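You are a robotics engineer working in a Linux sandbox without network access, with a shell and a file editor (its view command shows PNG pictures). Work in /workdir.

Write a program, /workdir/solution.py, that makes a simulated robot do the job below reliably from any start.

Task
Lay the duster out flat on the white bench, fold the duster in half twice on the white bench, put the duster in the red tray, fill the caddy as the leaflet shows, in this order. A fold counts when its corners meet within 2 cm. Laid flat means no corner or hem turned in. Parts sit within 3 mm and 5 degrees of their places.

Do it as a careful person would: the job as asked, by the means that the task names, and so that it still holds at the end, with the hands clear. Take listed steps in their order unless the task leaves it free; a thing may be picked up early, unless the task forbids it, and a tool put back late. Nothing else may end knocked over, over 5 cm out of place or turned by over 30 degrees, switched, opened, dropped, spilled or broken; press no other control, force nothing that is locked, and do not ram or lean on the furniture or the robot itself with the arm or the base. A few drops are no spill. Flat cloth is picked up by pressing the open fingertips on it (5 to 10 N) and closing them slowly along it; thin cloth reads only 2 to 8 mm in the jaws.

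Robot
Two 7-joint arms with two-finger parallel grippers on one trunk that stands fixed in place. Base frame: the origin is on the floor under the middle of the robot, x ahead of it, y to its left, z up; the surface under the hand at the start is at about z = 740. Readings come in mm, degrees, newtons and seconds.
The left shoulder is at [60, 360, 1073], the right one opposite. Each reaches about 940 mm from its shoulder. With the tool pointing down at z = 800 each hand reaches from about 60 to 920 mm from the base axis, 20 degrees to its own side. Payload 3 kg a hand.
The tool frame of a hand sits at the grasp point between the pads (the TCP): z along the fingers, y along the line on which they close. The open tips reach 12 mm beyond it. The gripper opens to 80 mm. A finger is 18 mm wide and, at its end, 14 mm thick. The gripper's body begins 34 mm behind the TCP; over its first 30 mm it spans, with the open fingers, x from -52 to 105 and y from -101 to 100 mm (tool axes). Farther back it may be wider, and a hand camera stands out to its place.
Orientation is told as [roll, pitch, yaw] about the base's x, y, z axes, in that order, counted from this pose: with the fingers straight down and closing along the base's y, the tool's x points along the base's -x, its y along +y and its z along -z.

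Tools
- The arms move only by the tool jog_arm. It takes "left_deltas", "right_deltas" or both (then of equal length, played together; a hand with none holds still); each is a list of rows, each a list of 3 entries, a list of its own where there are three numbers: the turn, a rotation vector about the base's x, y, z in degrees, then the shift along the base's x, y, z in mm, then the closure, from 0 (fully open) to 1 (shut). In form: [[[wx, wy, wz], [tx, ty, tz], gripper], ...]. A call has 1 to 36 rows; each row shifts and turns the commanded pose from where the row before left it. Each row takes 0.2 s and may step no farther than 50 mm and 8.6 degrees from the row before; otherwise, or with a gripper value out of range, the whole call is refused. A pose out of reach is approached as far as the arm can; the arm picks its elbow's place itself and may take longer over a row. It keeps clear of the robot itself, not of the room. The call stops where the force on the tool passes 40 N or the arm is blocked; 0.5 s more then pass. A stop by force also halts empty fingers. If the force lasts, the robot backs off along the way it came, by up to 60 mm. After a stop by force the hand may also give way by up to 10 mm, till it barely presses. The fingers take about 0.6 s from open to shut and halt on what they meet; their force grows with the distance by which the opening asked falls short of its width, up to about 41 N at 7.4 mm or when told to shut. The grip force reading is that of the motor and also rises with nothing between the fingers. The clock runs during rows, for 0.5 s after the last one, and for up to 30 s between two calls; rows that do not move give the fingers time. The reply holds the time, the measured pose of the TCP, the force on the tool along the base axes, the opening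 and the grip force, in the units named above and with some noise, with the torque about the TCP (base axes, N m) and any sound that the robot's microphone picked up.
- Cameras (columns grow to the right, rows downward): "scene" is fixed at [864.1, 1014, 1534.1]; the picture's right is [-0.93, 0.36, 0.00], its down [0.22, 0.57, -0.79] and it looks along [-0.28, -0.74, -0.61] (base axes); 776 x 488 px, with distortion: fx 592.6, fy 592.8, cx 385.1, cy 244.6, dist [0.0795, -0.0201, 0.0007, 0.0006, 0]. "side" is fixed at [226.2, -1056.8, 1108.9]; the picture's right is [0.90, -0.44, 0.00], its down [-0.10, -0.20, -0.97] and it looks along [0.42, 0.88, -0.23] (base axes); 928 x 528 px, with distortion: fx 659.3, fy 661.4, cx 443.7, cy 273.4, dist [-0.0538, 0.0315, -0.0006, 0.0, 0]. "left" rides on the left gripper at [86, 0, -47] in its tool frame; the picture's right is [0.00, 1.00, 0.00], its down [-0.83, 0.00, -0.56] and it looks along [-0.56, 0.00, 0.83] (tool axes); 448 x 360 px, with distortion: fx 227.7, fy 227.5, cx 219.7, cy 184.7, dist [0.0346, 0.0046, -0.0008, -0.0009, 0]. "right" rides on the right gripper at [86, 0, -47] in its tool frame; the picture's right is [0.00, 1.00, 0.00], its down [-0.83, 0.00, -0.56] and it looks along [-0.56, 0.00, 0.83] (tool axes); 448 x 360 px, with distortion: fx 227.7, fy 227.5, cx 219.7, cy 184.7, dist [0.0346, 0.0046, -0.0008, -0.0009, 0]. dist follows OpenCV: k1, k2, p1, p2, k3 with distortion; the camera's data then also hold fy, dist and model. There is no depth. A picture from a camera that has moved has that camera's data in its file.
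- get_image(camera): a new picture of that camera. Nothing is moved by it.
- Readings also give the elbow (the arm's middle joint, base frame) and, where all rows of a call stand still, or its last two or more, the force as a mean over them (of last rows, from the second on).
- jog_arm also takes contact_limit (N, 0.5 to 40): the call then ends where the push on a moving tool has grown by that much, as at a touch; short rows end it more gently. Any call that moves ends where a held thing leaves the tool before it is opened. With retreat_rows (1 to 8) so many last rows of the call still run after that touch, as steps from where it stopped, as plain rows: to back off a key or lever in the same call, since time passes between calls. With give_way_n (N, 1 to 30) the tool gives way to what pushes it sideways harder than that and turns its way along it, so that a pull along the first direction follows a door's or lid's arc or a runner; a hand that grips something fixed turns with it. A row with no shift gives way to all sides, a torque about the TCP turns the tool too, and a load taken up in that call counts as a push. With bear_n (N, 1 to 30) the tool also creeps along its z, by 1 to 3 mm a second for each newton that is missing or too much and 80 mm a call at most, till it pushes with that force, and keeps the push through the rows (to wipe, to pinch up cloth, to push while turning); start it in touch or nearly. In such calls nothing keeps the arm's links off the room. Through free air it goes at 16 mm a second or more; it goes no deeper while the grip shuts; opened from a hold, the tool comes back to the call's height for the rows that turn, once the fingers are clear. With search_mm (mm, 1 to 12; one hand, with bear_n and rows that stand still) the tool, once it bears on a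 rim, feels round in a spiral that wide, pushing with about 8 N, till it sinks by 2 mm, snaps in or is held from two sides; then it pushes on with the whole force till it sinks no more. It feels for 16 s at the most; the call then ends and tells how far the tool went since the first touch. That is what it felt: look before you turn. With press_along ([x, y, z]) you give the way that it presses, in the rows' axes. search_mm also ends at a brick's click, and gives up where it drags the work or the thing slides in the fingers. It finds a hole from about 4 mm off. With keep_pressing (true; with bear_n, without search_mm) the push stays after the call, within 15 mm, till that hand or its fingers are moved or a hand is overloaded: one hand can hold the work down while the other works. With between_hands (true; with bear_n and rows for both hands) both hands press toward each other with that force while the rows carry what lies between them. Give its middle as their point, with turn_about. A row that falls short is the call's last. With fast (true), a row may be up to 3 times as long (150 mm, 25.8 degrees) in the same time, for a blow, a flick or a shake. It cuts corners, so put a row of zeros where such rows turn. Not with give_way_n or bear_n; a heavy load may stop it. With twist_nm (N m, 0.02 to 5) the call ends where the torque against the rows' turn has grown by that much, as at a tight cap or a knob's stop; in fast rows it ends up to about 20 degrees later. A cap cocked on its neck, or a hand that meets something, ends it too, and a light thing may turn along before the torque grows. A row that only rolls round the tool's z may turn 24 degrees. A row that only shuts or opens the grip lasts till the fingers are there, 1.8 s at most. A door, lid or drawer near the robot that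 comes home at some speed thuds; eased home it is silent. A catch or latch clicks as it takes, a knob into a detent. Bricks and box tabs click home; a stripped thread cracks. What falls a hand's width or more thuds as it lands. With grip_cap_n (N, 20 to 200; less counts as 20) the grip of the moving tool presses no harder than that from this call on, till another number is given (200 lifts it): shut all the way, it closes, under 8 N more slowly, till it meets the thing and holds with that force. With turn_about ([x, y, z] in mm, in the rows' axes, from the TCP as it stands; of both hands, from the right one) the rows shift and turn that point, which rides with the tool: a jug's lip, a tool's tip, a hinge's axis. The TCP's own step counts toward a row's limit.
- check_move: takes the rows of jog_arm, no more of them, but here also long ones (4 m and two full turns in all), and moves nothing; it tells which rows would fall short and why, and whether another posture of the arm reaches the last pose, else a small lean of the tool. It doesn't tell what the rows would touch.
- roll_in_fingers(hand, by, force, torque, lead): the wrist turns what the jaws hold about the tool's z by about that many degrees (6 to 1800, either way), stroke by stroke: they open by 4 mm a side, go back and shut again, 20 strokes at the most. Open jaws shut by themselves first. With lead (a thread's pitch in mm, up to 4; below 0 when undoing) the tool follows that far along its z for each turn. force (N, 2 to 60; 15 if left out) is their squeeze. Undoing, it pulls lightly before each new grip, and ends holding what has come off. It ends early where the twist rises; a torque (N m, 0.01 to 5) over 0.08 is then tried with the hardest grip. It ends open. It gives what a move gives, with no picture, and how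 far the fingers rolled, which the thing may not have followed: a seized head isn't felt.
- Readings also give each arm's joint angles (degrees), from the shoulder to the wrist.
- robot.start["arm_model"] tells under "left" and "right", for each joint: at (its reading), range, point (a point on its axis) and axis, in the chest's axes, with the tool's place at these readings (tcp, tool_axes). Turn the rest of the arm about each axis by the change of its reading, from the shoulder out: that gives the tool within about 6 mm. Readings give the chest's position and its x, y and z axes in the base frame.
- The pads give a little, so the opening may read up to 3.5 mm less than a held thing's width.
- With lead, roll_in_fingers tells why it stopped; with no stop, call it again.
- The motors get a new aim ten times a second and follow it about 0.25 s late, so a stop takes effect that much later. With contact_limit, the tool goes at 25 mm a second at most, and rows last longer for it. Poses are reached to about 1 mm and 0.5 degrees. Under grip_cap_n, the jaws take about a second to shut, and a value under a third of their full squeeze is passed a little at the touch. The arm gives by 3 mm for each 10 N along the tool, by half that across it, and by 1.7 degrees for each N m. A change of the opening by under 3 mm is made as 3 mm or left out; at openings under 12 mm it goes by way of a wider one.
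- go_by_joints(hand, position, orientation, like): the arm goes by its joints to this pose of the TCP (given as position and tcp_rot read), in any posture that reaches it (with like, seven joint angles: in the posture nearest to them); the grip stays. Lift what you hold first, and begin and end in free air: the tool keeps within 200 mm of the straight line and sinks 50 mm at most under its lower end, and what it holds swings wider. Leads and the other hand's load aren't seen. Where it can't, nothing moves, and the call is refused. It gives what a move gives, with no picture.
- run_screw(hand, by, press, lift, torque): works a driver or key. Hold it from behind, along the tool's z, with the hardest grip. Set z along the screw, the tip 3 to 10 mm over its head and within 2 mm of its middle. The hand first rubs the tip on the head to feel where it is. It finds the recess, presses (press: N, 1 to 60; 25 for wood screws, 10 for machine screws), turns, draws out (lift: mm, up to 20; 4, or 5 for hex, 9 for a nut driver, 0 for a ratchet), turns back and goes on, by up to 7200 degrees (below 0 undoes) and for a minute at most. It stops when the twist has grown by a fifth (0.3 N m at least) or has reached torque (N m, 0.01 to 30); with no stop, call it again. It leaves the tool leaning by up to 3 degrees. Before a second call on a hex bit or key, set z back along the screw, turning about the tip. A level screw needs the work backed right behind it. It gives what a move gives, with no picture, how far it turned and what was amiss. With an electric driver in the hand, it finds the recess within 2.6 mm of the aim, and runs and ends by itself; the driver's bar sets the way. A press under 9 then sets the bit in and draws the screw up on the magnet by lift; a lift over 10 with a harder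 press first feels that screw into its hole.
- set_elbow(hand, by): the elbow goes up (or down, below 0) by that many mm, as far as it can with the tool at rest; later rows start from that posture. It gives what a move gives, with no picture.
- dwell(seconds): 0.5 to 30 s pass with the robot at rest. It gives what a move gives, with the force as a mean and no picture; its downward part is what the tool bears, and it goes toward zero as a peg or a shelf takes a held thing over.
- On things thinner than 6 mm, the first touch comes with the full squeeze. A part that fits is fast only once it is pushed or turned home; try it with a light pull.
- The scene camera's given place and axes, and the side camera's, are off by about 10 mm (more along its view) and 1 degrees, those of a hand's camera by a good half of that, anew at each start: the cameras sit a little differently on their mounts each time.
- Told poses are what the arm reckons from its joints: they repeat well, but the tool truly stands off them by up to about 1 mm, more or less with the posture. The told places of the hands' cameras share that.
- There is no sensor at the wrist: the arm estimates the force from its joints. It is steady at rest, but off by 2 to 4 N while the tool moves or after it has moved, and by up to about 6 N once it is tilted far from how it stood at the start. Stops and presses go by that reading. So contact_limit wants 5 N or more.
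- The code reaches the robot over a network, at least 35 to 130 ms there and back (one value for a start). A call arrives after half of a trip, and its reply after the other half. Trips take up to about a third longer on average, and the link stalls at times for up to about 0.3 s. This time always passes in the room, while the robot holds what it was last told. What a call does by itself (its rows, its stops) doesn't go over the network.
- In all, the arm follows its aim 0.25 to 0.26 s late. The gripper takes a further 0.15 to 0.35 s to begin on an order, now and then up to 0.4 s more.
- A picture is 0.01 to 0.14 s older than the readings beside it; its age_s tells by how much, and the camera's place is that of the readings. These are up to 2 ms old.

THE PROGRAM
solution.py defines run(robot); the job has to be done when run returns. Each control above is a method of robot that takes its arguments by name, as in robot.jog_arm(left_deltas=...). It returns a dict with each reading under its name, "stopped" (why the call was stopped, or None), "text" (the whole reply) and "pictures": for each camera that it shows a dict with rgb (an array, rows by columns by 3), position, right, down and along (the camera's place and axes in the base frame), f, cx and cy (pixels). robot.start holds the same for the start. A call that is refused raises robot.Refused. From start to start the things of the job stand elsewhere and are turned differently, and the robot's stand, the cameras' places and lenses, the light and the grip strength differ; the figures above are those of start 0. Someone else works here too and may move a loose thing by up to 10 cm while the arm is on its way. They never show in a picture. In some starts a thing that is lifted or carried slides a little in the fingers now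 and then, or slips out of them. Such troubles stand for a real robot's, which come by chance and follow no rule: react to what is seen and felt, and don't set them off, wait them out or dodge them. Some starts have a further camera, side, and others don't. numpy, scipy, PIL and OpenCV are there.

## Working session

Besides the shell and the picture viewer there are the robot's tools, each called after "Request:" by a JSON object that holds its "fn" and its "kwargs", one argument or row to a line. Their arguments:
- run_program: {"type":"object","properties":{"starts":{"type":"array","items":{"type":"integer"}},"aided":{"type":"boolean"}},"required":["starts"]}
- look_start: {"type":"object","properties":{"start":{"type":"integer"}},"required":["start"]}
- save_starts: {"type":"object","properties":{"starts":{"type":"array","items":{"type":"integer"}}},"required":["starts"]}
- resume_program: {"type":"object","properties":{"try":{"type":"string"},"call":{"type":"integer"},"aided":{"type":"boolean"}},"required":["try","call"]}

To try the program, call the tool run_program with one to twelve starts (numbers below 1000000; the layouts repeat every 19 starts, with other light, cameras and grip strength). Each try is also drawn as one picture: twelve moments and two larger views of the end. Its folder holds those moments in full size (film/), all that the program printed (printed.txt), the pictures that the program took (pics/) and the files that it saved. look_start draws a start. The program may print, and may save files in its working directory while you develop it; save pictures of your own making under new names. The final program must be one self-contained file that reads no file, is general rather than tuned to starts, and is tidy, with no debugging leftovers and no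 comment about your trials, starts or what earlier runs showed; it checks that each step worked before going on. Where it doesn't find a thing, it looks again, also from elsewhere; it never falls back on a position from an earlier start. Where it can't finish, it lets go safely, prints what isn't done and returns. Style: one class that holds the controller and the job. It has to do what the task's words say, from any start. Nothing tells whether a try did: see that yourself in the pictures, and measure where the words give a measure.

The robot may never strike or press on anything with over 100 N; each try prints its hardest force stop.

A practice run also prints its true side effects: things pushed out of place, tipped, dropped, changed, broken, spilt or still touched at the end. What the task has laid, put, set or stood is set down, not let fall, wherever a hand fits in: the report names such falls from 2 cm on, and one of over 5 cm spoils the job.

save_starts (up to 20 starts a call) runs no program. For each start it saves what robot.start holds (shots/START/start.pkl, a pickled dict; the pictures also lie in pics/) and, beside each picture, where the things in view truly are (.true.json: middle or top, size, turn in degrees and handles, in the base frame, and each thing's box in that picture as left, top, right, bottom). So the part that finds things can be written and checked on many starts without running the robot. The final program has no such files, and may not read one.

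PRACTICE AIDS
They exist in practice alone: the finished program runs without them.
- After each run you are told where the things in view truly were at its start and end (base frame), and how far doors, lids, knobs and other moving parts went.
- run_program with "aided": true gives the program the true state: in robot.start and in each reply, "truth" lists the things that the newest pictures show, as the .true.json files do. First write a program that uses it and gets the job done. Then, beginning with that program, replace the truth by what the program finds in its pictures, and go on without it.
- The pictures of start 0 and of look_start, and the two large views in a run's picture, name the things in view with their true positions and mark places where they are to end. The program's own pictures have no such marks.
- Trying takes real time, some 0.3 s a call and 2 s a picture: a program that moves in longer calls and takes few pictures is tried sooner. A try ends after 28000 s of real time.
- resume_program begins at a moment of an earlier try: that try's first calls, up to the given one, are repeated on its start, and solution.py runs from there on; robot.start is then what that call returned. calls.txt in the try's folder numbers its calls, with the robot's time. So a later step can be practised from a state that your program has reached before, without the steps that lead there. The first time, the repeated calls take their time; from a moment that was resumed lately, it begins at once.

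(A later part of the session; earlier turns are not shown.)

```bash
cd /workdir; cat src/a_head.py src/b_motion.py
```

```text
import math
from itertools import permutations, product, zip_longest

import cv2
import numpy as np
from scipy.optimize import least_squares
from scipy.spatial import cKDTree
from scipy.spatial.transform import Rotation

HANDS = ('left', 'right')
UP = np.array([0.0, 0.0, 1.0])
AHEAD = np.array([1.0, 0.0, 0.0])
ACROSS = np.array([0.0, 1.0, 0.0])
STILL = np.zeros(3)
FINGERS_DOWN = np.diag([-1.0, 1.0, -1.0])
SHOULDER = {'left': np.array([60.0, 360.0, 1073.0]), 'right': np.array([60.0, -360.0, 1073.0])}
MID_YAW = {'left': -45.0, 'right': 45.0}
CAMERA = np.array([86.0, 0.0, -47.0])
HAND_BOXES = [((-21, -102, -125), (21, 102, -34)), ((-53, -18, -110), (-21, 18, -46)),
              ((21, -17, -110), (110, 17, -49)), ((-70, -70, -230), (47, 70, -108))]
CLEAR_ROWS = 245
BENCH = 740.0
TOUCH = BENCH + 14.0
BENCH_DEPTH = 680.0
BENCH_WIDTH = 1180.0
SIDE = 333.0
SIZES = [(SIDE, SIDE), (SIDE, 165.0), (165.0, 165.0)]
VIEWS = [(470.0, 2.0), (380.0, 5.0), (310.0, 9.0)]
ONE_LAYER = 2.85
TWO_LAYERS = 4.3
DEEP = 58
FLOOR = 4.0
RIM = 34.0


def unit(v):
    v = np.asarray(v, float)
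    return v / (np.linalg.norm(v, axis=-1, keepdims=True) + 1e-12)


def at(p, z):
    return np.array([p[0], p[1], z], float)


def gap(a, b):
    return math.hypot(a[0] - b[0], a[1] - b[1])


def heading(v):
    return math.degrees(math.atan2(v[1], v[0]))


def ray(degrees):
    return np.array([math.cos(math.radians(degrees)), math.sin(math.radians(degrees)), 0.0])


def wrap(degrees, period=360.0):
    return (degrees + period / 2) % period - period / 2


def spin(vector):
    return Rotation.from_rotvec(np.array(vector, float), degrees=True).as_matrix()


def facing(out, lean=0.0):
    """Fingers down, the camera on the side `out`, the hand leaning that way by `lean`."""
    return tipped(spin((heading(out) - 180) * UP) @ FINGERS_DOWN, at(out, 0), lean)


def tipped(turn, way, degrees):
    """The hand's turn with its body leaning toward `way`."""
    return spin(np.cross(UP, unit(way)) * degrees) @ turn


def posed(points, pose):
    """Points of a thing that stands on the bench at pose (x, y, yaw)."""
    return points @ spin(pose[2] * UP).T + at(pose, BENCH)


def evenly(points, spacing):
    """Evenly spaced points, counter-clockwise, along a closed line in the plane."""
    if cv2.contourArea(points.astype(np.float32), True) < 0:
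        points = points[::-1]
    closed = np.vstack([points, points[:1]])
    run = np.r_[0, np.cumsum(np.linalg.norm(np.diff(closed, axis=0), axis=1))]
    marks = np.arange(spacing / 2, run[-1], spacing)
    return np.column_stack([np.interp(marks, run, closed[:, 0]), np.interp(marks, run, closed[:, 1]), np.zeros(len(marks))])


def tiers(top, *stack):
    """A thing made of tiers (height reached, length, breadth or 0 if round, tone) with the tone of its top.

    A tone is brightness, redness and yellowness against the bench. The result holds points that span the
    thing's hull, points that cover its skin, and marks: place, normal, tone and the area that each stands for."""
    hull, skin, marks, floor = [], [], [], 0.0
    for height, length, breadth, tone in stack:
        half = np.array([length, breadth or length, 0]) / 2
        if breadth:
            rim = [half * (x, y, 0) for x, y in ((1, 1), (-1, 1), (-1, -1), (1, -1))]
            faces = [(half * (ray(a) + ray(a + 90) * s), ray(a), abs(half @ ray(a + 90)) * 2 / 3) for a in range(0, 360, 90) for s in (-0.6, 0, 0.6)]
        else:
            rim = [half * ray(a) for a in range(0, 360, 15)]
            faces = [(half * ray(a), ray(a), length * math.pi / 12) for a in range(0, 360, 30)]
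        hull += [p + z * UP for p in rim for z in (floor, height)]
        count = max(1, round((height - floor) / 16))
        around = np.vstack([evenly(np.array(rim)[:, :2], 7 + length / 20), rim if breadth else rim[:1]])
        skin += [around + z * UP for z in np.linspace(height, floor, count, endpoint=False)]
        for z in floor + (np.arange(count) + 0.5) * (height - floor) / count:
            marks += [np.r_[p + z * UP, normal, tone, width * (height - floor) / count] for p, normal, width in faces]
        floor = height
    if length > 100:
        spots = [STILL] + [(x, y, 0) for x in np.linspace(-0.92, 0.92, 7) for y in (-0.88, 0, 0.88)]
    else:
        spots = [STILL] + [ray(a) * 0.55 for a in range(0, 360, 60)]
    lid = [np.r_[half * p + floor * UP, UP, top, 4 * half[0] * half[1] / len(spots)] for p in spots]
    skin += [around * share + floor * UP for share in ((0.25, 0.5, 0.75) if length > 100 else (0.4,))]
    return {'hull': np.array(hull), 'skin': np.vstack(skin), 'marks': np.array(lid + marks), 'height': floor,
            'round': not stack[0][2], 'girth': stack[0][1], 'neck': length}


def stance(thing, tip=STILL, seated=False):
    """The thing turned by `tip` and set on the bench or in its pocket, ringed by marks that must not look like it."""
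    turn = spin(tip)
    hull, marks = thing['hull'] @ turn.T, thing['marks'].copy()
    origin = -at((hull.max(0) + hull.min(0)) / 2, hull[:, 2].min() - FLOOR * seated)
    hull += origin
    marks[:, :3], marks[:, 3:6] = marks[:, :3] @ turn.T + origin, marks[:, 3:6] @ turn.T
    lit = np.maximum(marks[:, 5], 0) - thing['marks'][:, 5]
    marks[:, 6] += 0.5 * lit
    marks[:, 7:9] *= 1 + 0.3 * lit[:, None]
    marks = marks[marks[:, 2] >= RIM * seated]
    colour = np.hypot(marks[:, 7], marks[:, 8])
    tone = marks[np.argmax(colour + 0.1 * (marks[:, 5] > 0.7)), 6:9]
    outline = cv2.convexHull(hull[:, :2].astype(np.float32))[:, 0]
    outline = evenly(outline, cv2.arcLength(outline, True) / 20)
    outward = np.cross(unit(np.roll(outline, -1, 0) - np.roll(outline, 1, 0)), UP)
    ring = [np.r_[at(p + out * 9, hull[:, 2].max()), out, tone, -1] for p, out in zip(outline, outward)]
    upright = not np.any(tip)
    key = marks[np.hypot(marks[:, 0], marks[:, 1]) < 25]
    return dict(thing, hull=hull, skin=thing['skin'] @ turn.T + origin, marks=np.vstack([marks] + ring * (not seated)),
                key=key[::1 + len(key) // 14], turn=turn, origin=origin, upright=upright,
                yaws=[0] if upright and thing['round'] else range(0, 180 if upright else 360, 15))


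def leaflet():
    """The leaflet's leaning face about the orange disc in its plan view, with points that fill its bulk."""
    dark, paper, orange = (-1.3, 0, 0), (-0.05, 0.01, 0.02), (-0.6, 0.25, 0.22)
    spots = [(0, 35, orange), (-10, 35, orange), (10, 35, orange), (-214, 60, orange), (-57, 35, (-1.0, 0.22, 0.11)), (-228, 85, (-1.0, -0.08, -0.2))]
    spots += [(u, z, dark) for u, z in ((-75, 58), (-30, 58), (35, 58), (75, 58), (-75, 20), (75, 20), (-40, 99), (43, 99), (-160, 33))]
    spots += [(u, z, paper) for u, z in ((-95, 25), (-95, 90), (94, 25), (94, 90), (-40, 7), (50, 7), (-270, 15), (-125, 100))]
    marks = np.array([np.r_[u, 0.54 * z, z, 0, -0.88, 0.47, tone, 1] for u, z, tone in spots])
    face = [(u, 0.54 * z, z) for u in np.linspace(-312, 108, 22) for z in np.linspace(0, 265, 16)]
    prop = [(u, y, z) for u in (-312, 108) for y in np.linspace(0, 193, 9) for z in np.linspace(0, 265, 9) if y > 0.54 * z]
    return {'marks': marks, 'key': marks[:1], 'skin': np.array(face + prop), 'yaws': range(-120, -59, 5)}


REST = {'left': (np.array([420.0, 230.0, 1080.0]), facing(ACROSS)), 'right': (np.array([430.0, -450.0, 1080.0]), facing(-ACROSS))}
TRAY = stance(tiers((-0.5, 0.31, 0.16), (24, 243, 243, (-0.9, 0.33, 0.17))))
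TRAY_WALLS = TRAY['skin'][np.abs(TRAY['skin'][:, :2]).max(1) > 115]
CADDY = stance(tiers((-0.95, 0, -0.015), (34, 210, 128, (-1.5, 0, 0))))
LEAFLET = leaflet()
PARTS = {
    'loupe': tiers((-0.22, -0.048, -0.065), (40, 29, 0, (-0.55, 0, 0)), (58, 30, 0, (-1.25, 0, 0))),
    'can': tiers((-0.9, 0, 0), (64, 34, 0, (-1.05, -0.14, 0.04)), (76, 34, 0, (-0.9, -0.06, 0.02)),
                 (88, 34, 0, (-1.15, -0.16, 0.04)), (108, 30, 0, (-1.3, 0, 0))),
    'tube': tiers((0.2, 0, 0.01), (65, 26, 0, (-0.38, 0, 0.01)), (82, 26, 0, (-0.75, 0, 0)), (102, 27, 0, (-0.32, 0, 0.01))),
    'bottle': tiers((0.19, 0, 0.01), (82, 40, 0, (-0.9, -0.06, -0.16)), (105, 22, 0, (-0.4, 0, 0))),
    'pot': tiers((-0.24, 0.24, 0.24), (20, 44, 0, (-0.9, 0.2, 0.18)), (38, 44, 0, (-0.82, 0.1, 0.1)), (60, 45, 0, (-0.72, 0.26, 0.24))),
    'block': tiers((-0.68, 0.27, 0.15), (65, 44, 20, (-1.1, 0.24, 0.125))),
    'brush': tiers((-0.2, 0.08, 0.19), (66, 30, 16, (-0.72, 0.075, 0.23)), (82, 27, 10, (-0.75, 0.09, 0.24))),
}
POCKETS = {'loupe': (79.2, 34), 'can': (27.5, 34), 'tube': (-22.5, 34), 'bottle': (-76, 34),
           'brush': (70, -34), 'pot': (0, -33.5), 'block': (-70, -34)}
UPRIGHT = {name: stance(part) for name, part in PARTS.items()}
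LYING = {name: [stance(part, tip) for tip in [(0, 90, 0), (90, 0, 0)][:2 - part['round']]] for name, part in PARTS.items()}
SEATED = {name: stance(part, seated=True) for name, part in PARTS.items()}


class GiveUp(Exception):
    pass


class Job:
    def __init__(self, robot):
        self.robot = robot
        self.now = robot.start
        self.closure = {h: 0.0 if self.width(h) > 70 else 1 - self.width(h) / 80 for h in HANDS}
        self.mount = {h: np.zeros(6) for h in HANDS}
        self.things = {}
        self.misses = dict.fromkeys(PARTS, 0)
        self.near_edge = self.right_edge = self.zone = self.parking = self.tray_home = self.view = None
        self.last_hold, self.loose_side, self.widest, self.moves_left = None, -AHEAD, 0.0, 70
        self.draws = self.stale = self.fumbles = self.bite = 0
        self.luck = np.random.default_rng(0)

    def note(self, *words):
        pass


    # ---------------------------------------------------------------- motion

    def place(self, hand):
        return np.array(self.now[hand + '_position'], float)

    def turn(self, hand):
        return Rotation.from_euler('xyz', self.now[hand + '_tcp_rot'], degrees=True).as_matrix() @ FINGERS_DOWN

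    def width(self, hand):
        return float(self.now[hand + '_grip_width'])

    def load(self, hand):
        return float(self.now[hand + '_wrist_force'][2])

    def holds(self, hand):
        return self.closure[hand] > 0.99 and self.width(hand) > 0.8

    @staticmethod
    def split(hand, place, turn):
        """Tilt and yaw of a pose, the yaw counted so that the wrist never winds past its ends."""
        axis = np.cross(-UP, turn[:, 2])
        tilt = unit(axis) * math.degrees(math.atan2(np.linalg.norm(axis), -turn[2, 2]))
        middle = heading(place - SHOULDER[hand]) + MID_YAW[hand]
        return tilt, middle + wrap(heading(-(spin(-tilt) @ turn)[:, 0]) - middle)

    def wound(self, hand, place, turn):
        """How many degrees the wrist stands from the middle of its range at this pose."""
        return abs(self.split(hand, place, turn)[1] - heading(place - SHOULDER[hand]) - MID_YAW[hand])

    def rows(self, ways, step, swing=8.3):
        """Rows along straight legs through (place, turn, closure) marks; None keeps a value."""
        ways = {h: w if isinstance(w, list) else [w] for h, w in ways.items()}
        last = {h: (self.place(h), self.turn(h), self.closure[h]) for h in ways}
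        rows = {h: [] for h in ways}
        for marks in zip_longest(*ways.values(), fillvalue=()):
            legs, count = {}, 1
            for hand, mark in zip(ways, marks):
                start = last[hand]
                end = tuple(s if m is None else m for m, s in zip(mark + (None,) * 3, start))
                (tilt0, yaw0), (tilt1, yaw1) = self.split(hand, *start[:2]), self.split(hand, *end[:2])
                legs[hand] = (start, end, tilt0, yaw0, tilt1, yaw1)
                angle = math.hypot(np.linalg.norm(tilt1 - tilt0) + 0.3 * abs(yaw1 - yaw0), yaw1 - yaw0)
                count = max(count, math.ceil(np.linalg.norm(end[0] - start[0]) / step), math.ceil(angle / swing))
            for hand, (start, end, tilt0, yaw0, tilt1, yaw1) in legs.items():
                before = start[1]
                for share in np.arange(1, count + 1) / count:
                    turn = spin(tilt0 + (tilt1 - tilt0) * share) @ spin((yaw0 + (yaw1 - yaw0) * share) * UP) @ FINGERS_DOWN
                    rows[hand].append([Rotation.from_matrix(turn @ before.T).as_rotvec(degrees=True).tolist(),
                                       ((end[0] - start[0]) / count).tolist(),
                                       float(start[2] + (end[2] - start[2]) * share)])
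                    before = turn
                last[hand] = end
        return rows, last

    def jog(self, rows, **options):
        """Plays rows; tells whether they ran to their end."""
        for first in range(0, len(next(iter(rows.values()))), 36):
            part = {h: r[first:first + 36] for h, r in rows.items()}
            self.now = self.robot.jog_arm(**{h + '_deltas': r for h, r in part.items()}, **options)
            for hand, played in part.items():
                self.closure[hand] = played[-1][2]
            if self.now['stopped']:
                self.note('STOP', self.now['stopped'][:90], self.place(hand).round(), self.now[hand + '_wrist_force'])
                return False
        return True

    def move(self, ways, step=45.0, rest=0, **options):
        """Moves the hands together through their marks; tells whether they all arrived."""
        rows, goal = self.rows(ways, step)
        for hand in rows:
            rows[hand] += [[[0, 0, 0], [0, 0, 0], float(goal[hand][2])]] * rest
        if not self.jog(rows, **options):
            return False
        arrived = all(np.linalg.norm(self.place(h) - goal[h][0]) < 9 and
                      Rotation.from_matrix(self.turn(h) @ goal[h][1].T).magnitude() < 0.06 for h in rows)
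        self.note(*(() if arrived else ('SHORT', {h: (self.place(h).round().tolist(), goal[h][0].round().tolist()) for h in rows}, [t[t.find('row'):][:150] for t in self.now['text'].split('\n') if 'out of reach' in t])))
        return arrived

    def reachable(self, ways):
        rows = self.rows(ways, 300.0, 50.0)[0]
        try:
            text = self.robot.check_move(**{h + '_deltas': r[:36] for h, r in rows.items()})['text']
        except self.robot.Refused:
            return False
        self.note(*(('NOREACH', text[:170]) if 'fall short' in text else ()))
        return 'fall short' not in text

    def shift(self, steps, **options):
        return self.move({h: (self.place(h) + s,) for h, s in steps.items()}, **options)

    def jaws(self, widths, count=1, **options):
        return self.jog({h: [[[0, 0, 0], [0, 0, 0], 1 - w / 80]] * count for h, w in widths.items()}, **options)

    def risen(self, hand, level):
        return (at(self.place(hand), max(self.place(hand)[2], level)),)

    def unwind(self, hand):
        """Brings an arm whose elbow or wrist has wandered off back to its plain posture, at its resting place."""
        joints = self.now[hand + '_joint angles']
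        self.note(hand, 'joints', np.round(joints).tolist())
        if max(abs(joints[2]), abs(joints[4])) < 50:
            return
        place, turn = REST[hand]
        side = 1 if hand == 'right' else -1
        bearing, yaw = heading(place - SHOULDER[hand]), self.split(hand, place, turn)[1]
        self.move({hand: self.risen(hand, 1080)})
        try:
            self.now = self.robot.go_by_joints(hand=hand, position=place.tolist(),
                                               orientation=Rotation.from_matrix(turn @ FINGERS_DOWN).as_euler('xyz', degrees=True).tolist(),
                                               like=[side * bearing, -20, 0, 135, 0, 65, side * (bearing - yaw)])
        except self.robot.Refused:
            self.move({hand: REST[hand]})
        self.note(hand, 'unwound', np.round(self.now[hand + '_joint angles']).tolist())

    def skins(self, *left_out):
        return np.vstack([posed(thing['skin'], pose) for name, (thing, pose) in self.things.items() if name not in left_out])

    @staticmethod
    def clearance(place, turn, opening, points, fingers=1.0):
        """The least distance between a hand at this pose and these points or the bench; the fingers' is weighted."""
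        jaw = opening / 2
        boxes = HAND_BOXES + [((-9, -jaw - 15, -12), (9, jaw + 15, 12)), ((-11, -jaw - 25, -34), (11, jaw + 25, -12))]
        local = (points - place) @ turn
        local = local[np.abs(local).max(1) < 300]
        least = min(weight * np.linalg.norm(np.maximum(0, np.maximum(low - local, local - high)), axis=1).min(initial=100)
                    for (low, high), weight in zip(boxes, (1, 1, 1, 1, fingers, fingers)))
        return min(least, min(place[2] + np.minimum(low * turn[2], high * turn[2]).sum() for low, high in HAND_BOXES) - BENCH + 10)

    @staticmethod
    def in_range(hand, place, turn):
        return 260 < np.linalg.norm((place - 207 * turn[:, 2] - SHOULDER[hand])[:2]) < 786
```

```bash
cd /workdir; cat src/f_cloth.py | head -330
```

```text
    # ---------------------------------------------------------------- handling cloth

    @staticmethod
    def out_for(hand, place, closing):
        """The side for the camera, across the closing line, that leaves the wrist the most play."""
        out = np.cross(UP, unit(closing))
        return -out if out @ ray(heading(place - SHOULDER[hand]) + MID_YAW[hand]) > 0 else out

    def workable(self, hand, place, turn, opening=50):
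        return (self.in_range(hand, place, turn) and place[0] > self.near_edge + 8 and place[1] > self.right_edge + 8 and
                self.clearance(at(place, TOUCH), turn, opening, self.skins('tray')) > 12 and
                self.clearance(at(place, TOUCH + 3), turn, opening, posed(TRAY_WALLS, self.things['tray'][1])) > 3)

    def unhindered(self, ways):
        """Whether the hands keep clear of everything that stands on the bench along their (place, turn) marks."""
        standing = self.skins('tray')
        return all(self.clearance(start[0] + (end[0] - start[0]) * share, end[1], 40, standing) > 12
                   for way in ways.values() for start, end in zip(way, way[1:]) for share in (0.33, 0.67, 1))

    @staticmethod
    def descent(spots, opening=50):
        """The ways down to just over each hand's (place, turn, drift)."""
        return {h: [(at(place + at(turn[:, 0], 0) * 25 * (len(spots) - 1), 930), turn, 1 - opening / 80), (at(place, 830),), (place + (TOUCH + 24) * UP,)]
                for h, (place, turn, _) in spots.items()}

    def press(self, spots, opening, push):
        """Brings the fingertips down on the cloth until they bear on it; tells whether they got there."""
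        self.move({h: self.risen(h, 930) for h in spots})
        if not self.move(self.descent(spots, opening), rest=2):
            return False
        wanted = {h: np.clip(self.load(h), -5, 5) + push for h in spots}
        self.move({h: [(place + (TOUCH + z) * UP,) for z in (7, 3, 0, -push / 5)] for h, (place, _, _) in spots.items()}, 9, rest=2)
        for _ in range(4):
            self.note('press', {h: (float(self.place(h)[2]), float(round(self.load(h) - wanted[h], 1))) for h in spots})
            if all(abs(self.load(h) - wanted[h]) < 2.5 for h in spots):
                break
            self.shift({h: UP * np.clip(0.38 * (self.load(h) - wanted[h]), -3, 2.5) for h in spots}, rest=2)
        return True

    def pinch(self, spots, singly=(), least=0.8):
        """Presses the open fingertips on the cloth and gathers it; each tool goes along its drift while it shuts.

        The hands in `singly` have to take one layer only, and all at least the width `least`. After a failure
        the next bite is made to differ."""
        self.fumbles += 1
        if not self.press(spots, 50, 8):
            return False
        self.jog({h: [[[0, 0, 0], (drift / 6 * (k < 7)).tolist(), min(1.0, 0.375 + k / 9.6)] for k in range(1, 10)]
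                  for h, (_, _, drift) in spots.items()})
        if max(self.width(h) for h in spots) > 5:
            self.jaws(dict.fromkeys(spots, 0))
        self.move({h: (self.place(h) + 20 * UP, None, 1.0) for h in spots}, rest=1)
        self.note('pinched', {h: self.width(h) for h in spots}, singly)
        thick = any(self.width(h) > ONE_LAYER for h in singly)
        if all(self.width(h) > least for h in spots) and not thick:
            self.fumbles, self.bite = 0, 0
            return True
        self.bite = (DEEP if self.bite < DEEP else 3) if thick else self.bite + 3 * (self.bite < 8)
        self.shift({h: -12 * UP for h in spots})
        self.let_go({h: -drift for h, (_, _, drift) in spots.items()})
        return False

    def smooth(self, corner, outward, dent):
        """Holds the cloth down with one finger while the other sweeps outward over a corner."""
        depth = np.clip(2 * dent + 28, 48, 78)
        opening = min(80.0, depth + 10)
        for veer in (0, 30, -30):
            way = ray(heading(outward) + veer)
            place = corner - way * depth
            spots = {'right': (place, tipped(facing(self.out_for('right', place, way)), way, -self.spare), STILL)}
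            if (self.workable('right', place + way * opening / 2, spots['right'][1], opening) and self.in_range('right', *spots['right'][:2]) and
                    self.reachable(self.descent(spots, 0))):
                self.note('smooth', corner.round(), round(dent, 1), veer)
                if self.press(spots, 0, 6):
                    step = self.turn('right')[:, 1] * np.sign(self.turn('right')[:, 1] @ way) * opening / 16
                    self.jog({'right': [[[0, 0, 0], (step * (1 < k < 10)).tolist(), 1 - opening / 80 * min(1, k / 8)] for k in range(1, 11)]})
                return self.shift({'right': 60 * UP})

    def let_go(self, drifts, opening=44.0):
        self.jog({h: [[[0, 0, 0], (drift / 4 * (k < 5)).tolist(), 1 - opening / 80 * min(1, k / 4)] for k in range(1, 7)]
                  for h, drift in drifts.items()})
        self.shift({h: 70 * UP for h in drifts})

    @staticmethod
    def line(left, right):
        """The middle, course and span of the line from the right hand to the left."""
        return (left + right) / 2, 100 + wrap(heading(left - right) - 100), gap(left, right)

    def carriage(self, left, right, stations, lean):
        """The ways that take both hands from these places through (middle, course, span) stations, cloth unstrained."""
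        ways, last = {h: [] for h in HANDS}, self.line(left, right)
        for station in stations:
            for share in np.linspace(0, 1, 2 + int(abs(station[1] - last[1]) / 14))[1:]:
                middle, course, span = (a + (b - a) * share for a, b in zip(last, station))
                for hand, out in zip(HANDS, (ray(course), -ray(course))):
                    ways[hand].append((middle + out * span / 2, facing(out, lean)))
            last = station
        return ways

    def carry(self, stations, lean, step):
        done = self.move(self.carriage(self.place('left'), self.place('right'), stations, lean), step)
        return done and all(self.holds(h) for h in HANDS)

    def can_carry(self, spots, stations, lean):
        ways = self.carriage(spots['left'][0], spots['right'][0], stations, lean)
        return self.reachable({h: down + ways[h] for h, down in self.descent(spots).items()})

    def trail(self, hand, top=1215.0):
        """Lets the duster hang from one hand and draws it over the bench, so that a corner trails."""
        here = self.place(hand)
        if hand == 'right' and gap(self.things['tray'][1], self.parking) < 40:
            start, end, out = self.zone + (-125, 135, 0), np.array([self.zone[0] + 105, self.right_edge + 60, 0]), ray(-50)
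        else:
            start, end, out = self.zone + (-110, 60, 0), self.zone + (90, 90, 0), ACROSS if hand == 'left' else -ACROSS
        aside = at((here[0], min(here[1], self.zone[1] + 10)), max(here[2], 830))
        self.move({hand: [(aside,), (at(start + (40, -60, 0), top - 70), facing(out)), (at(start, top),)]}, rest=1)
        self.move({hand: [(at(start + (end - start) * share, z),) for share, z in ((0.05, top - 40), (0.4, top - 150), (0.88, 830), (1, 772))]}, 38)
        self.let_go({hand: STILL})
        return end

    def set_down(self):
        """Lays the duster on the bench with one hand after a two-handed carry has gone wrong."""
        holder = next((h for h in ('right', 'left') if self.holds(h)), None)
        self.note('set_down', holder)
        for hand in HANDS:
            if hand != holder:
                self.jaws({hand: 50}, 2)
                self.move({hand: [self.risen(hand, 1000), REST[hand]]})
        if holder:
            self.trail(holder, 1130.0)

    # ---------------------------------------------------------------- laying the duster flat

    def draw_out(self, outline, last_hold):
        """Lifts the duster by the tip that lies farthest from `last_hold`; returns where it was let go, or None."""
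        middle, holds = outline.mean(0), []
        for index in range(0, len(outline), 3):
            inward = unit(outline[np.linalg.norm(outline - outline[index], axis=1) < 60].mean(0) - outline[index] +
                          np.cross(UP, outline[(index + 8) % len(outline)] - outline[index - 8]) * 0.2)
            place = outline[index] + inward * (18 if self.fumbles % 2 else 40)
            if self.depth_in(outline, place + inward * 20) > 5:
                tip = outline[index]
                worth = gap(tip, middle) + 0.3 * (middle[1] - tip[1]) if last_hold is None else gap(tip, last_hold)
                holds.append((worth + self.luck.uniform(0, 4 + 25 * self.fumbles), place, facing(self.out_for('right', place, inward)), inward * 25))
        for _, *spot in sorted(holds, key=lambda hold: -hold[0]):
            if self.workable('right', *spot[:2]) and self.reachable(self.descent({'right': spot})):
                self.note('draw_out', spot[0].round())
                return self.trail('right') if self.pinch({'right': spot}) else None
        return None

    def hand_spots(self, ends, inward):
        """The ways in which both hands can take hold at the left and right (point, margin, inset) ends of a line."""
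        out, choices = unit(ends[0][0] - ends[1][0]), []
        for hand, (point, margin, inset, *_), way in zip(HANDS, ends, (out, -out)):
            place = point - way * margin + inward * inset
            turns = [facing(way, lean) for lean in ((10, 0, 20, 26) if gap(ends[0][0], ends[1][0]) - ends[0][1] - ends[1][1] > 205 else (20,))]
            choices.append([(place, turn, inward * 25) for turn in turns if self.workable(hand, place, turn)])
        return [dict(zip(HANDS, pair)) for pair in product(choices[0], choices[1][:1])]

    def inset(self):
        """How far inside a hem the hand takes hold; farther after a miss."""
        return 4 + self.bite % DEEP

    def whole_hems(self, outline):
        """Pairs of square corners that have a whole hem between them, each with its worth."""
        spread = self.spread(outline)
        corners = [c for c in self.corners(outline) if 62 < c['angle'] < 118 and spread > 0.55]
        for a, b in permutations(corners, 2):
            length, course = gap(a['tip'], b['tip']), heading(b['tip'] - a['tip'])
            between = np.roll(outline, -a['index'], 0)[:(b['index'] - a['index']) % len(outline)]
            skew = abs(wrap(heading(a['on']) - course)), abs(wrap(heading(-b['back']) - course))
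            if SIDE - 50 < length < SIDE + 15 and max(skew) < 25 and np.abs(np.cross(ray(course), between - a['tip'])[:, 2]).max() < 32:
                flaws = sum(abs(c['angle'] - 90) / 2 + max(0, 70 - c['run']) / 4 + c['blunt'] for c in (a, b))
                inward = ray(course + 90)
                worth = 58 + 120 * max(0.0, spread - 0.7) - abs(length - SIDE) / 2 - sum(skew) / 2 - flaws + 10 * (inward[0] - 1)
                for margin in (13, 45):
                    yield worth + self.luck.uniform(0, 14) - margin / 2, [(c['tip'], margin, self.inset(), False) for c in (a, b)], inward

    def part_hems(self, outline):
        """Long straight edges that trailed when the duster was last laid; of two layers only one may be taken."""
        square = (50, DEEP, True) if self.bite == DEEP else (20, self.inset() + 2, self.spread(outline) < 0.7)
        pointed = (25, 8, False)
        for corner in self.corners(outline):
            for way in (-1, 1):
                run, along, _ = self.straight(outline, corner['index'], way, SIDE + 40, 10)
                inward = np.cross(UP, along * way)
                for length in np.arange(min(run, SIDE), 175 + square[0], -25.0) if inward[0] > 0.2 and run < SIDE + 25 else ():
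                    last = corner['tip'] + along * length
                    holds = (pointed if corner['angle'] < 65 else square,
                             square if self.depth_in(outline, last - along * 45 + inward * 75) > 0 else pointed)
                    if square in holds:
                        yield length - 25 * along[1] + self.luck.uniform(0, 15 * self.fumbles), [(corner['tip'],) + holds[0], (last,) + holds[1]], inward

    def flanks(self, outline, head):
        """The head of the drawn-out duster, paired with spots where its sides bulge most."""
        head = outline[np.argmax(outline @ unit(head - outline.mean(0)))]
        axis = unit(outline.mean(0) - head)
        for point in outline[::3]:
            if 250 < gap(point, head) < 335:
                off = np.cross(axis, point - head)[2]
                inward = np.cross(unit(point - head), UP) * np.sign(off)
                if self.depth_in(outline, point + unit(head - point) * 15 + inward * 35) > 5:
                    yield abs(off) + gap(point, head) / 10, [(head, 40, 0, False), (point, 15, 9, False)], inward

    def far_ends(self, outline):
        """Pairs of spots of the duster that lie far apart."""
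        points = outline[::4]
        apart = np.triu(np.linalg.norm(points[:, None] - points[None], axis=2))
        for flat in np.argsort(-apart, axis=None)[:1500:3]:
            a, b = points[flat // len(points)], points[flat % len(points)]
            inside = min(self.depth_in(outline, p + unit(q - p) * 40) for p, q in ((a, b), (b, a)))
            if gap(a, b) > 270 and inside > 7:
                yield gap(a, b) + min(inside, 16), [(a, 40, 0, False), (b, 40, 0, False)], STILL

    def lay_route(self, span, reach):
        """Stations that draw the hanging duster over the bench's near edge and lay it down, and the hands' lean."""
        end = self.zone[0] + reach
        begin = max(end - 430, 265)
        marks = [(begin, 1110), (begin + 25, 1010), (end - 105, 835), (end - 12, 784), (end + 3, 777), (end, TOUCH + 7)]
        for shift, lean in product((0, 20, -20, 35), (10, 20) if span > 205 else (20,)):
            y = self.zone[1] + shift - max(0.0, span - SIDE + 26) / 2
            way = [(np.array([x, y + span / 2, z]), facing(ACROSS, lean)) for x, z in marks]
            if self.workable('left', way[-1][0] + 8 * AHEAD, way[-1][1]) and self.unhindered({'left': way}):
                break
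        else:
            y, lean = self.zone[1] + SIDE / 2 - 13 - max(span, 260) / 2, 20
        return [(np.array([x, y, z]), 90, span) for x, z in marks], lean

    def lay_out(self, holds, kind):
        """Lifts the duster in both hands by the best of these holds and lays it out; tells whether one was tried."""
        checks, reach = 0, 100 if kind == 'ends' else SIDE / 2 - 30
        for worth, ends, inward in sorted(holds, key=lambda hold: -hold[0]):
            ends = ends if 25 < heading(ends[0][0] - ends[1][0]) % 360 < 205 else ends[::-1]
            choices = self.hand_spots(ends, inward) if worth > 0 and checks < 6 else []
            if not choices:
                continue
            spots = choices[0]
            middle, course, span = self.line(spots['left'][0], spots['right'][0])
            lift = [(at(middle + (self.zone - middle) * 0.4, 900), course, span), (at(self.zone - 60 * AHEAD, 1110), 90, span)]
            route, lean = self.lay_route(span, reach)
            checks += 1
            if not self.can_carry(spots, lift + route[:3] + route[-1:], lean):
                continue
            self.note('DO', kind, round(worth), [(e[0][:2].round().tolist(),) + e[1:3] for e in ends], 'lean', lean)
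            if self.pinch(spots, [h for h, end in zip(HANDS, ends) if end[3]]):
                if self.carry(lift, lean, 45) and self.carry(*self.lay_route(self.take_up_slack(kind, ends), reach), 32):
                    self.laid(kind, ends)
                    self.let_go({h: 12 * AHEAD for h in HANDS})
                else:
                    self.set_down()
            return True
        return False

    def take_up_slack(self, kind, ends):
        """The span at which the hands lay the duster; unless they hold a whole hem, it is felt out."""
        left, right = self.place('left'), self.place('right')
        if kind == 'hem':
            return SIDE - 4 - ends[0][1] - ends[1][1]
        pull = unit(left - right) * max(0.0, (400 if kind == 'ends' else SIDE + 5 - ends[0][1] - ends[1][1]) - gap(left, right)) / 2
        if np.linalg.norm(pull) > 3:
            self.shift({'left': pull, 'right': -pull}, step=5, contact_limit=5)
        self.note('stretched', round(gap(self.place('left'), self.place('right'))))
        return gap(self.place('left'), self.place('right')) - (6 if self.now['stopped'] else 0)

    def open_up(self, outline):
        """Makes the one move that best works the duster open; returns where it then lies."""
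        spread = self.spread(outline)
        if not self.fumbles:
            self.stale = self.stale + 1 if spread < min(self.widest + 0.04, 0.8) else 0
        self.widest = max(self.widest, spread)
        self.note('spread %.2f' % spread, 'stale', self.stale, 'draws', self.draws, 'fumbles', self.fumbles)
        if self.fumbles > 5:
            tried = False
        elif self.draws:
            long = np.linalg.norm(outline - self.last_hold, axis=1).max() > 390
            tried = (self.draws > 1 or long) and (self.lay_out(self.flanks(outline, self.last_hold), 'ends') or
                                                  self.lay_out(self.far_ends(outline), 'ends'))
        else:
            tried = spread > 0.38 and self.stale < 2 and (self.lay_out(self.whole_hems(outline), 'hem') or
                                                          self.lay_out(self.part_hems(outline), 'edge') or
                                                          self.lay_out(self.far_ends(outline), 'ends'))
        if not tried:
            end = self.draw_out(outline, self.last_hold)
            if end is not None:
                self.last_hold, self.draws, self.widest = end, self.draws + 1, 0.0
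                return self.zone - 70 * ACROSS
        elif not self.fumbles:
            self.last_hold, self.draws = self.zone + 250 * AHEAD, 0
            return self.zone
        return outline.mean(0)

    # ---------------------------------------------------------------- folding and stowing

    def fold(self, spots, goals, tilt, least=0.8):
        """Takes hold of an edge and carries each hand in an arc to its goal; tells whether it was tried."""
        def arc(hand, start):
            way = goals[hand] - at(start, 0)
            return [(at(start + way * share, TOUCH + rise), tipped(spots[hand][1], way, tilt * max(0.0, 2 * share - 1))) for share, rise in self.arc]

        arcs = {h: arc(h, spots[h][0]) for h in spots}
        if not self.unhindered(arcs) or not self.reachable({h: down + arcs[h] for h, down in self.descent(spots).items()}):
            return False
        self.note('FOLDING', len(spots), 'tilt', tilt, {h: g[:2].round().tolist() for h, g in goals.items()})
        if self.pinch(spots, least=least):
            if self.move({h: arc(h, self.place(h)) for h in spots}, 22) and all(self.holds(h) for h in spots):
                self.let_go({h: unit(drift) * 8 for h, (_, _, drift) in spots.items()}, 36)
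            else:
                self.set_down()
        return True

    @staticmethod
    def side_first(box, way):
        """The box's corners, counter-clockwise, beginning with the side that faces `way`."""
        return np.roll(box, -np.argmax((box + np.roll(box, -1, 0)) @ way), 0)

    def first_fold(self, square):
        """Lays one hem on the opposite one with both hands; returns where the duster should then lie, if it was tried."""
        for margin, way, tilt in product((13, 35, 55), (1, -1), (self.tilt, 0)):
            box = self.side_first(square, way * AHEAD)
            held, goals = (box[[1, 0]], box[[2, 3]]) if way > 0 else (box[[0, 1]], box[[3, 2]])
            inward, along = unit(goals.sum(0) - held.sum(0)), unit(goals[0] - goals[1])
            goals = goals - inward * (self.inset() + self.short[0]) + [-along * margin, along * 13]
            for spots in self.hand_spots([(held[0], margin, self.inset()), (held[1], 13, self.inset())], inward):
                self.note('fold1', way, margin, self.inset(), 'lean %.0f' % np.linalg.norm(self.split('left', *spots['left'][:2])[0]))
                if self.fold(spots, dict(zip(HANDS, goals)), tilt):
                    self.loose_side = inward
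                    return square.mean(0) + inward * SIDE / 4
        return None
```

```bash
cd /workdir; cat src/f_cloth.py | tail -n +330; cat src/e_shape.py src/h_main.py
```

```text
    def second_fold(self, half):
        """Lays the right end on the left one with the right hand; returns where the packet should lie, if it was tried."""
        near_right, far_right, far_left, near_left = self.side_first(half, -ACROSS)
        start, end = (near_right + far_right) / 2, (near_left + far_left) / 2
        inward, inset = unit(end - start), self.inset() + self.deeper
        place = start + inward * inset
        self.note('fold2', inset, 'dip', self.dip)
        spot = place, tipped(facing(self.out_for('right', place, inward)), -inward, self.dip), inward * 25
        tried = any(self.fold({'right': spot}, {'right': end - inward * (inset + self.short[1])}, tilt, TWO_LAYERS) for tilt in (self.tilt, 0))
        return half.mean(0) + inward * SIDE / 4 if tried else None

    def tidy(self, near, folds, level=0.0):
        """Looks at the duster and smooths its corners; returns its outline and, if it lies well with so many folds, its corners."""
        distance, height = VIEWS[folds]
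        for rounds in range(3):
            outline = self.see_duster(near, distance, height + level)
            box = self.frame(outline)
            if box is None:
                return outline, None
            (sides, dents), creases = self.flaws(outline, box, folds), self.creases(outline, height + level)
            self.note('sheet', box[:, :2].round().astype(int).tolist(), 'folds', folds, 'round', rounds, sides.round(), dents.round(1), 'creases', creases)
            if np.abs(sides).max() > 26 or dents.max() > 32 or folds and creases > self.crease_limit[folds] * 2:
                return outline, None
            if folds:
                rough = np.argsort(-box @ (self.loose_side + ACROSS * (folds - 1)))[:3 - folds] if not rounds and not self.fumbles else ()
            else:
                rough = np.flatnonzero(dents > 6 + 3 * rounds) if rounds < 2 else ()
            if not len(rough):
                break
            for k in rough:
                self.smooth(box[k] + level * UP, unit(box[k] - box[k - 1]) + unit(box[k] - box[k - 3]), dents[k])
            near = box.mean(0)
        good = np.abs(sides).max() < 11 and dents.max() < 13 and (not folds or creases < self.crease_limit[folds])
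        return outline, box if good else None

    def fold_duster(self, near):
        """Looks and makes one move, over and over, until the duster has been laid flat and folded twice; returns its corners."""
        folds, self.draws, self.widest, self.last_hold = 0, 0, 0.0, None
        while self.moves_left:
            outline, shape = self.tidy(near, folds)
            if shape is not None and folds == 2:
                return shape
            self.moves_left -= 1
            near = None if shape is None or self.fumbles > 3 else (self.first_fold, self.second_fold)[folds](shape)
            if near is None:
                folds, near = 0, self.open_up(outline)
            elif self.fumbles:
                near = outline.mean(0)
            else:
                folds, self.draws, self.widest = folds + 1, 0, 0.0
        raise GiveUp('the duster could not be laid flat and folded')

    def draw_in(self, packet):
        """Draws the packet by its last fold over the tray's rim and into it."""
        spine = self.side_first(packet, -ACROSS)[:2].mean(0)
        inward = unit(packet.mean(0) - spine)
        place = spine + inward * (self.inset() + self.spine)
        turn = facing(self.out_for('right', place, inward))
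        self.note('draw_in', self.inset() + self.spine, self.stow_route[0])
        if not self.workable('right', place, turn) or not self.pinch({'right': (place, turn, inward * 25)}):
            return
        end, turn = at(self.things['tray'][1], 0) - ACROSS * (60 - self.spine), facing(self.out_for('right', place, ACROSS))
        route = [(at(end + back * ACROSS, z), turn) for back, z in self.stow_route if back < place[1] - end[1] or not back]
        self.move({'right': [(at(self.place('right') - 20 * ACROSS, route[0][0][2]),)] + route}, 18)
        self.let_go({'right': -ACROSS * 4}, 32)

    def stow(self, packet):
        """Brings the tray beside the packet and lays the packet in it; tells whether it lies there well folded."""
        self.slide_tray(np.array([packet.mean(0)[0], self.parking[1], 0]))
        for _ in range(4):
            self.draw_in(packet)
            outline, packet = self.tidy(packet.mean(0), 2) if self.fumbles else self.tidy(self.things['tray'][1], 2, FLOOR)
            if packet is None or np.abs(outline - at(self.things['tray'][1], 0)).max() < 116:
                return packet is not None
        return False

    # ---------------------------------------------------------------- the duster's shape

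    def see_duster(self, near, distance=470.0, height=2.0):
        """Looks down on the duster, from elsewhere too if it isn't at `near`, and returns its outline."""
        self.move({h: self.risen(h, 900) for h in HANDS})
        for hand in HANDS:
            self.unwind(hand)
        others = [np.array([self.near_edge + x, y, 0]) for x, y in ((200, -300), (250, -20), (350, -400), (250, -150))]
        for tries in range(7):
            self.move({'left': REST['left'] + (0.0,), 'right': self.aim(at(near, BENCH), -AHEAD, distance) + (0.0,)}, rest=1)
            self.view = self.picture('right')
            outline = self.patch(self.view, self.yellow, height)
            if outline is None:
                near, distance = others[tries % len(others)], 520.0
                continue
            low, high = outline.min(0), outline.max(0)
            if tries > 3 or (max(near[0] - low[0], high[0] - near[0]) < 0.52 * distance and gap((low + high) / 2, near) < 130):
                return outline
            near, distance = np.clip((low + high) / 2, (420, -520, 0), (720, 40, 0)), max(distance, high[0] - low[0] + 40)
        raise GiveUp('the duster was not found on the bench')

    @staticmethod
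    def spread(outline):
        """The share of the duster's full area that an outline covers."""
        return cv2.contourArea(outline[:, :2].astype(np.float32)) / SIDE ** 2

    @staticmethod
    def depth_in(outline, point):
        return cv2.pointPolygonTest(outline[:, :2].astype(np.float32), (float(point[0]), float(point[1])), True)

    @staticmethod
    def straight(outline, index, way, limit, slack):
        """How far the outline runs straight from a point, in which direction and through where."""
        points = outline[(index + way * np.arange(3, int(limit / 2) + 1)) % len(outline)]
        count = 12
        while count < len(points):
            along = unit(points[count] - points[0])
            if np.abs(np.cross(points[:count] - points[0], along)[:, 2]).max() > slack:
                break
            count += 1
        count = max(12, count - 3)
        along = np.linalg.svd(points[:count] - points[:count].mean(0), full_matrices=False)[2][0]
        return 2.0 * (count + 2), along * np.sign(along @ (points[count - 1] - points[0])), points[:count].mean(0)

    def corners(self, outline):
        """The outline's pointed places, each with its two edges."""
        back, on = np.roll(outline, 12, 0) - outline, np.roll(outline, -12, 0) - outline
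        opening = np.degrees(np.arctan2(np.cross(on, back)[:, 2], (on * back).sum(1))) % 360
        found = []
        for index in np.flatnonzero(opening < 135):
            if opening[index] > opening[(index + np.arange(-10, 11)) % len(outline)].min():
                continue
            (run0, edge0, mean0), (run1, edge1, mean1) = (self.straight(outline, index, way, 110, 5) for way in (-1, 1))
            angle = (heading(edge0) - heading(edge1)) % 360
            tip = outline[index]
            if 30 < angle < 140:
                cross = mean0 + edge0 * np.cross(mean1 - mean0, edge1)[2] / np.cross(edge0, edge1)[2]
                tip = cross if gap(cross, tip) < 9 else tip
            found.append({'index': index, 'tip': tip, 'back': edge0, 'on': edge1, 'angle': angle, 'run': min(run0, run1),
                          'blunt': gap(tip, outline[index])})
        return found

    @staticmethod
    def frame(outline):
        """The four corners, a long side first, of the quadrangle that an outline follows; None if it follows none."""
        box = np.column_stack([cv2.boxPoints(cv2.minAreaRect(outline[:, :2].astype(np.float32))), np.zeros(4)])
        box = box if np.cross(box[1] - box[0], box[2] - box[1])[2] > 0 else box[::-1]
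        for _ in range(2):
            lines = []
            for a, b in zip(box, np.roll(box, -1, 0)):
                run, off = (outline - a) @ unit(b - a), np.cross(unit(b - a), outline - a)[:, 2]
                points = outline[(run > 12) & (run < gap(a, b) - 12) & (np.abs(off) < 25)]
                if len(points) < 20:
                    return None
                lines.append((points.mean(0), np.linalg.svd(points - points.mean(0), full_matrices=False)[2][0]))
            box = np.array([m + e * np.cross(n - m, f)[2] / np.cross(e, f)[2] for (m, e), (n, f) in zip(lines[-1:] + lines[:-1], lines)])
        return box if gap(box[0], box[1]) > gap(box[1], box[2]) else np.roll(box, 1, 0)

    def flaws(self, outline, box, folds):
        """By how much each side of the box is too long, and by how much the outline misses each of its corners."""
        off = np.abs([self.depth_in(box, point) for point in outline])
        apart = np.linalg.norm(outline[:, None] - box, axis=2)
        dents = np.array([max(apart[:, k].min(), off[apart.argmin(1) == k].max(initial=0)) for k in range(4)])
        return np.linalg.norm(box - np.roll(box, -1, 0), axis=1) - SIZES[folds] * 2, dents

    def creases(self, outline, height):
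        """The area of dark lines, cast by turned hems and loose layers, well inside the outline in the latest picture."""
        low, size = outline.min(0)[:2], np.ptp(outline, axis=0).astype(int) + 1
        x, y = np.meshgrid(low[0] + np.arange(size[0]), low[1] + np.arange(size[1]))
        pixels = self.project(self.view, np.stack([x, y, np.full_like(x, BENCH + height)], -1)).astype(np.float32)
        light = np.log(cv2.remap(self.view['soft'][..., :2].sum(2), pixels, None, cv2.INTER_LINEAR, borderMode=cv2.BORDER_REPLICATE))
        inside = cv2.fillPoly(np.zeros(light.shape, np.uint8), [np.rint(outline[:, :2] - low).astype(np.int32)], 1)
        depth = cv2.distanceTransform(np.pad(inside, 1), cv2.DIST_L2, 3)[1:-1, 1:-1]
        weight = (depth > 4).astype(np.float32)
        fine, coarse = (cv2.GaussianBlur(light * weight, (0, 0), s) / (cv2.GaussianBlur(weight, (0, 0), s) + 1e-6) for s in (1.5, 7))
        return int(np.sum((fine - coarse < -0.045) & (depth > 11)))

    # ---------------------------------------------------------------- the job

    def put_duster_away(self, near):
        """Clears room on the bench by sliding the tray aside, then flattens, folds and stows the duster."""
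        self.parking = np.array([min(self.near_edge + BENCH_DEPTH - 123, 955), self.right_edge + 147, 0])
        standing = self.skins('tray', 'leaflet')
        self.zone = np.array([min(max(self.near_edge + 185, 520), self.parking[0] - 318),
                              np.clip(standing[:, 1].min() - 285, self.right_edge + 330, -220), 0])
        self.note('zone', self.zone.round(), 'parking', self.parking.round())
        self.move({'left': REST['left']})
        for _ in range(8):
            for _ in range(4):
                if self.tray_home is None or gap(self.things['tray'][1], self.parking) < 40:
                    break
                outline = self.see_duster(near)
                if np.abs(outline - at(self.things['tray'][1], 0)).max(1).min() > 130:
                    break
                self.draw_out(outline, None)
            self.slide_tray(self.parking)
            if self.stow(self.fold_duster(near)):
                return
            near = self.zone
        raise GiveUp('the duster is not folded and in the tray')

    def stand_clear(self):
        """Sets down whatever a hand still holds and takes both hands up and away."""
        for hand in HANDS:
            if self.holds(hand):
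                self.move({hand: (at(self.place(hand), TOUCH + 10),)}, 5, contact_limit=6)
                self.jaws({hand: min(80, self.width(hand) + 30)})
            self.move({hand: self.risen(hand, 980)})
        self.move({h: REST[h] + (0.0,) for h in HANDS})

    def work(self):
        steps = ['lay the duster flat, fold it twice and put it in the tray', 'fill the caddy']
        try:
            heap = self.survey()
            try:
                self.put_duster_away(heap.mean(0))
                steps.pop(0)
            finally:
                if self.tray_home is not None:
                    self.slide_tray(self.tray_home)
            self.fill_caddy()
            print('The job is done.')
        except (GiveUp, self.robot.Refused) as reason:
            print('Not done: %s (%s).' % ('; '.join(steps), reason))
        self.stand_clear()
```

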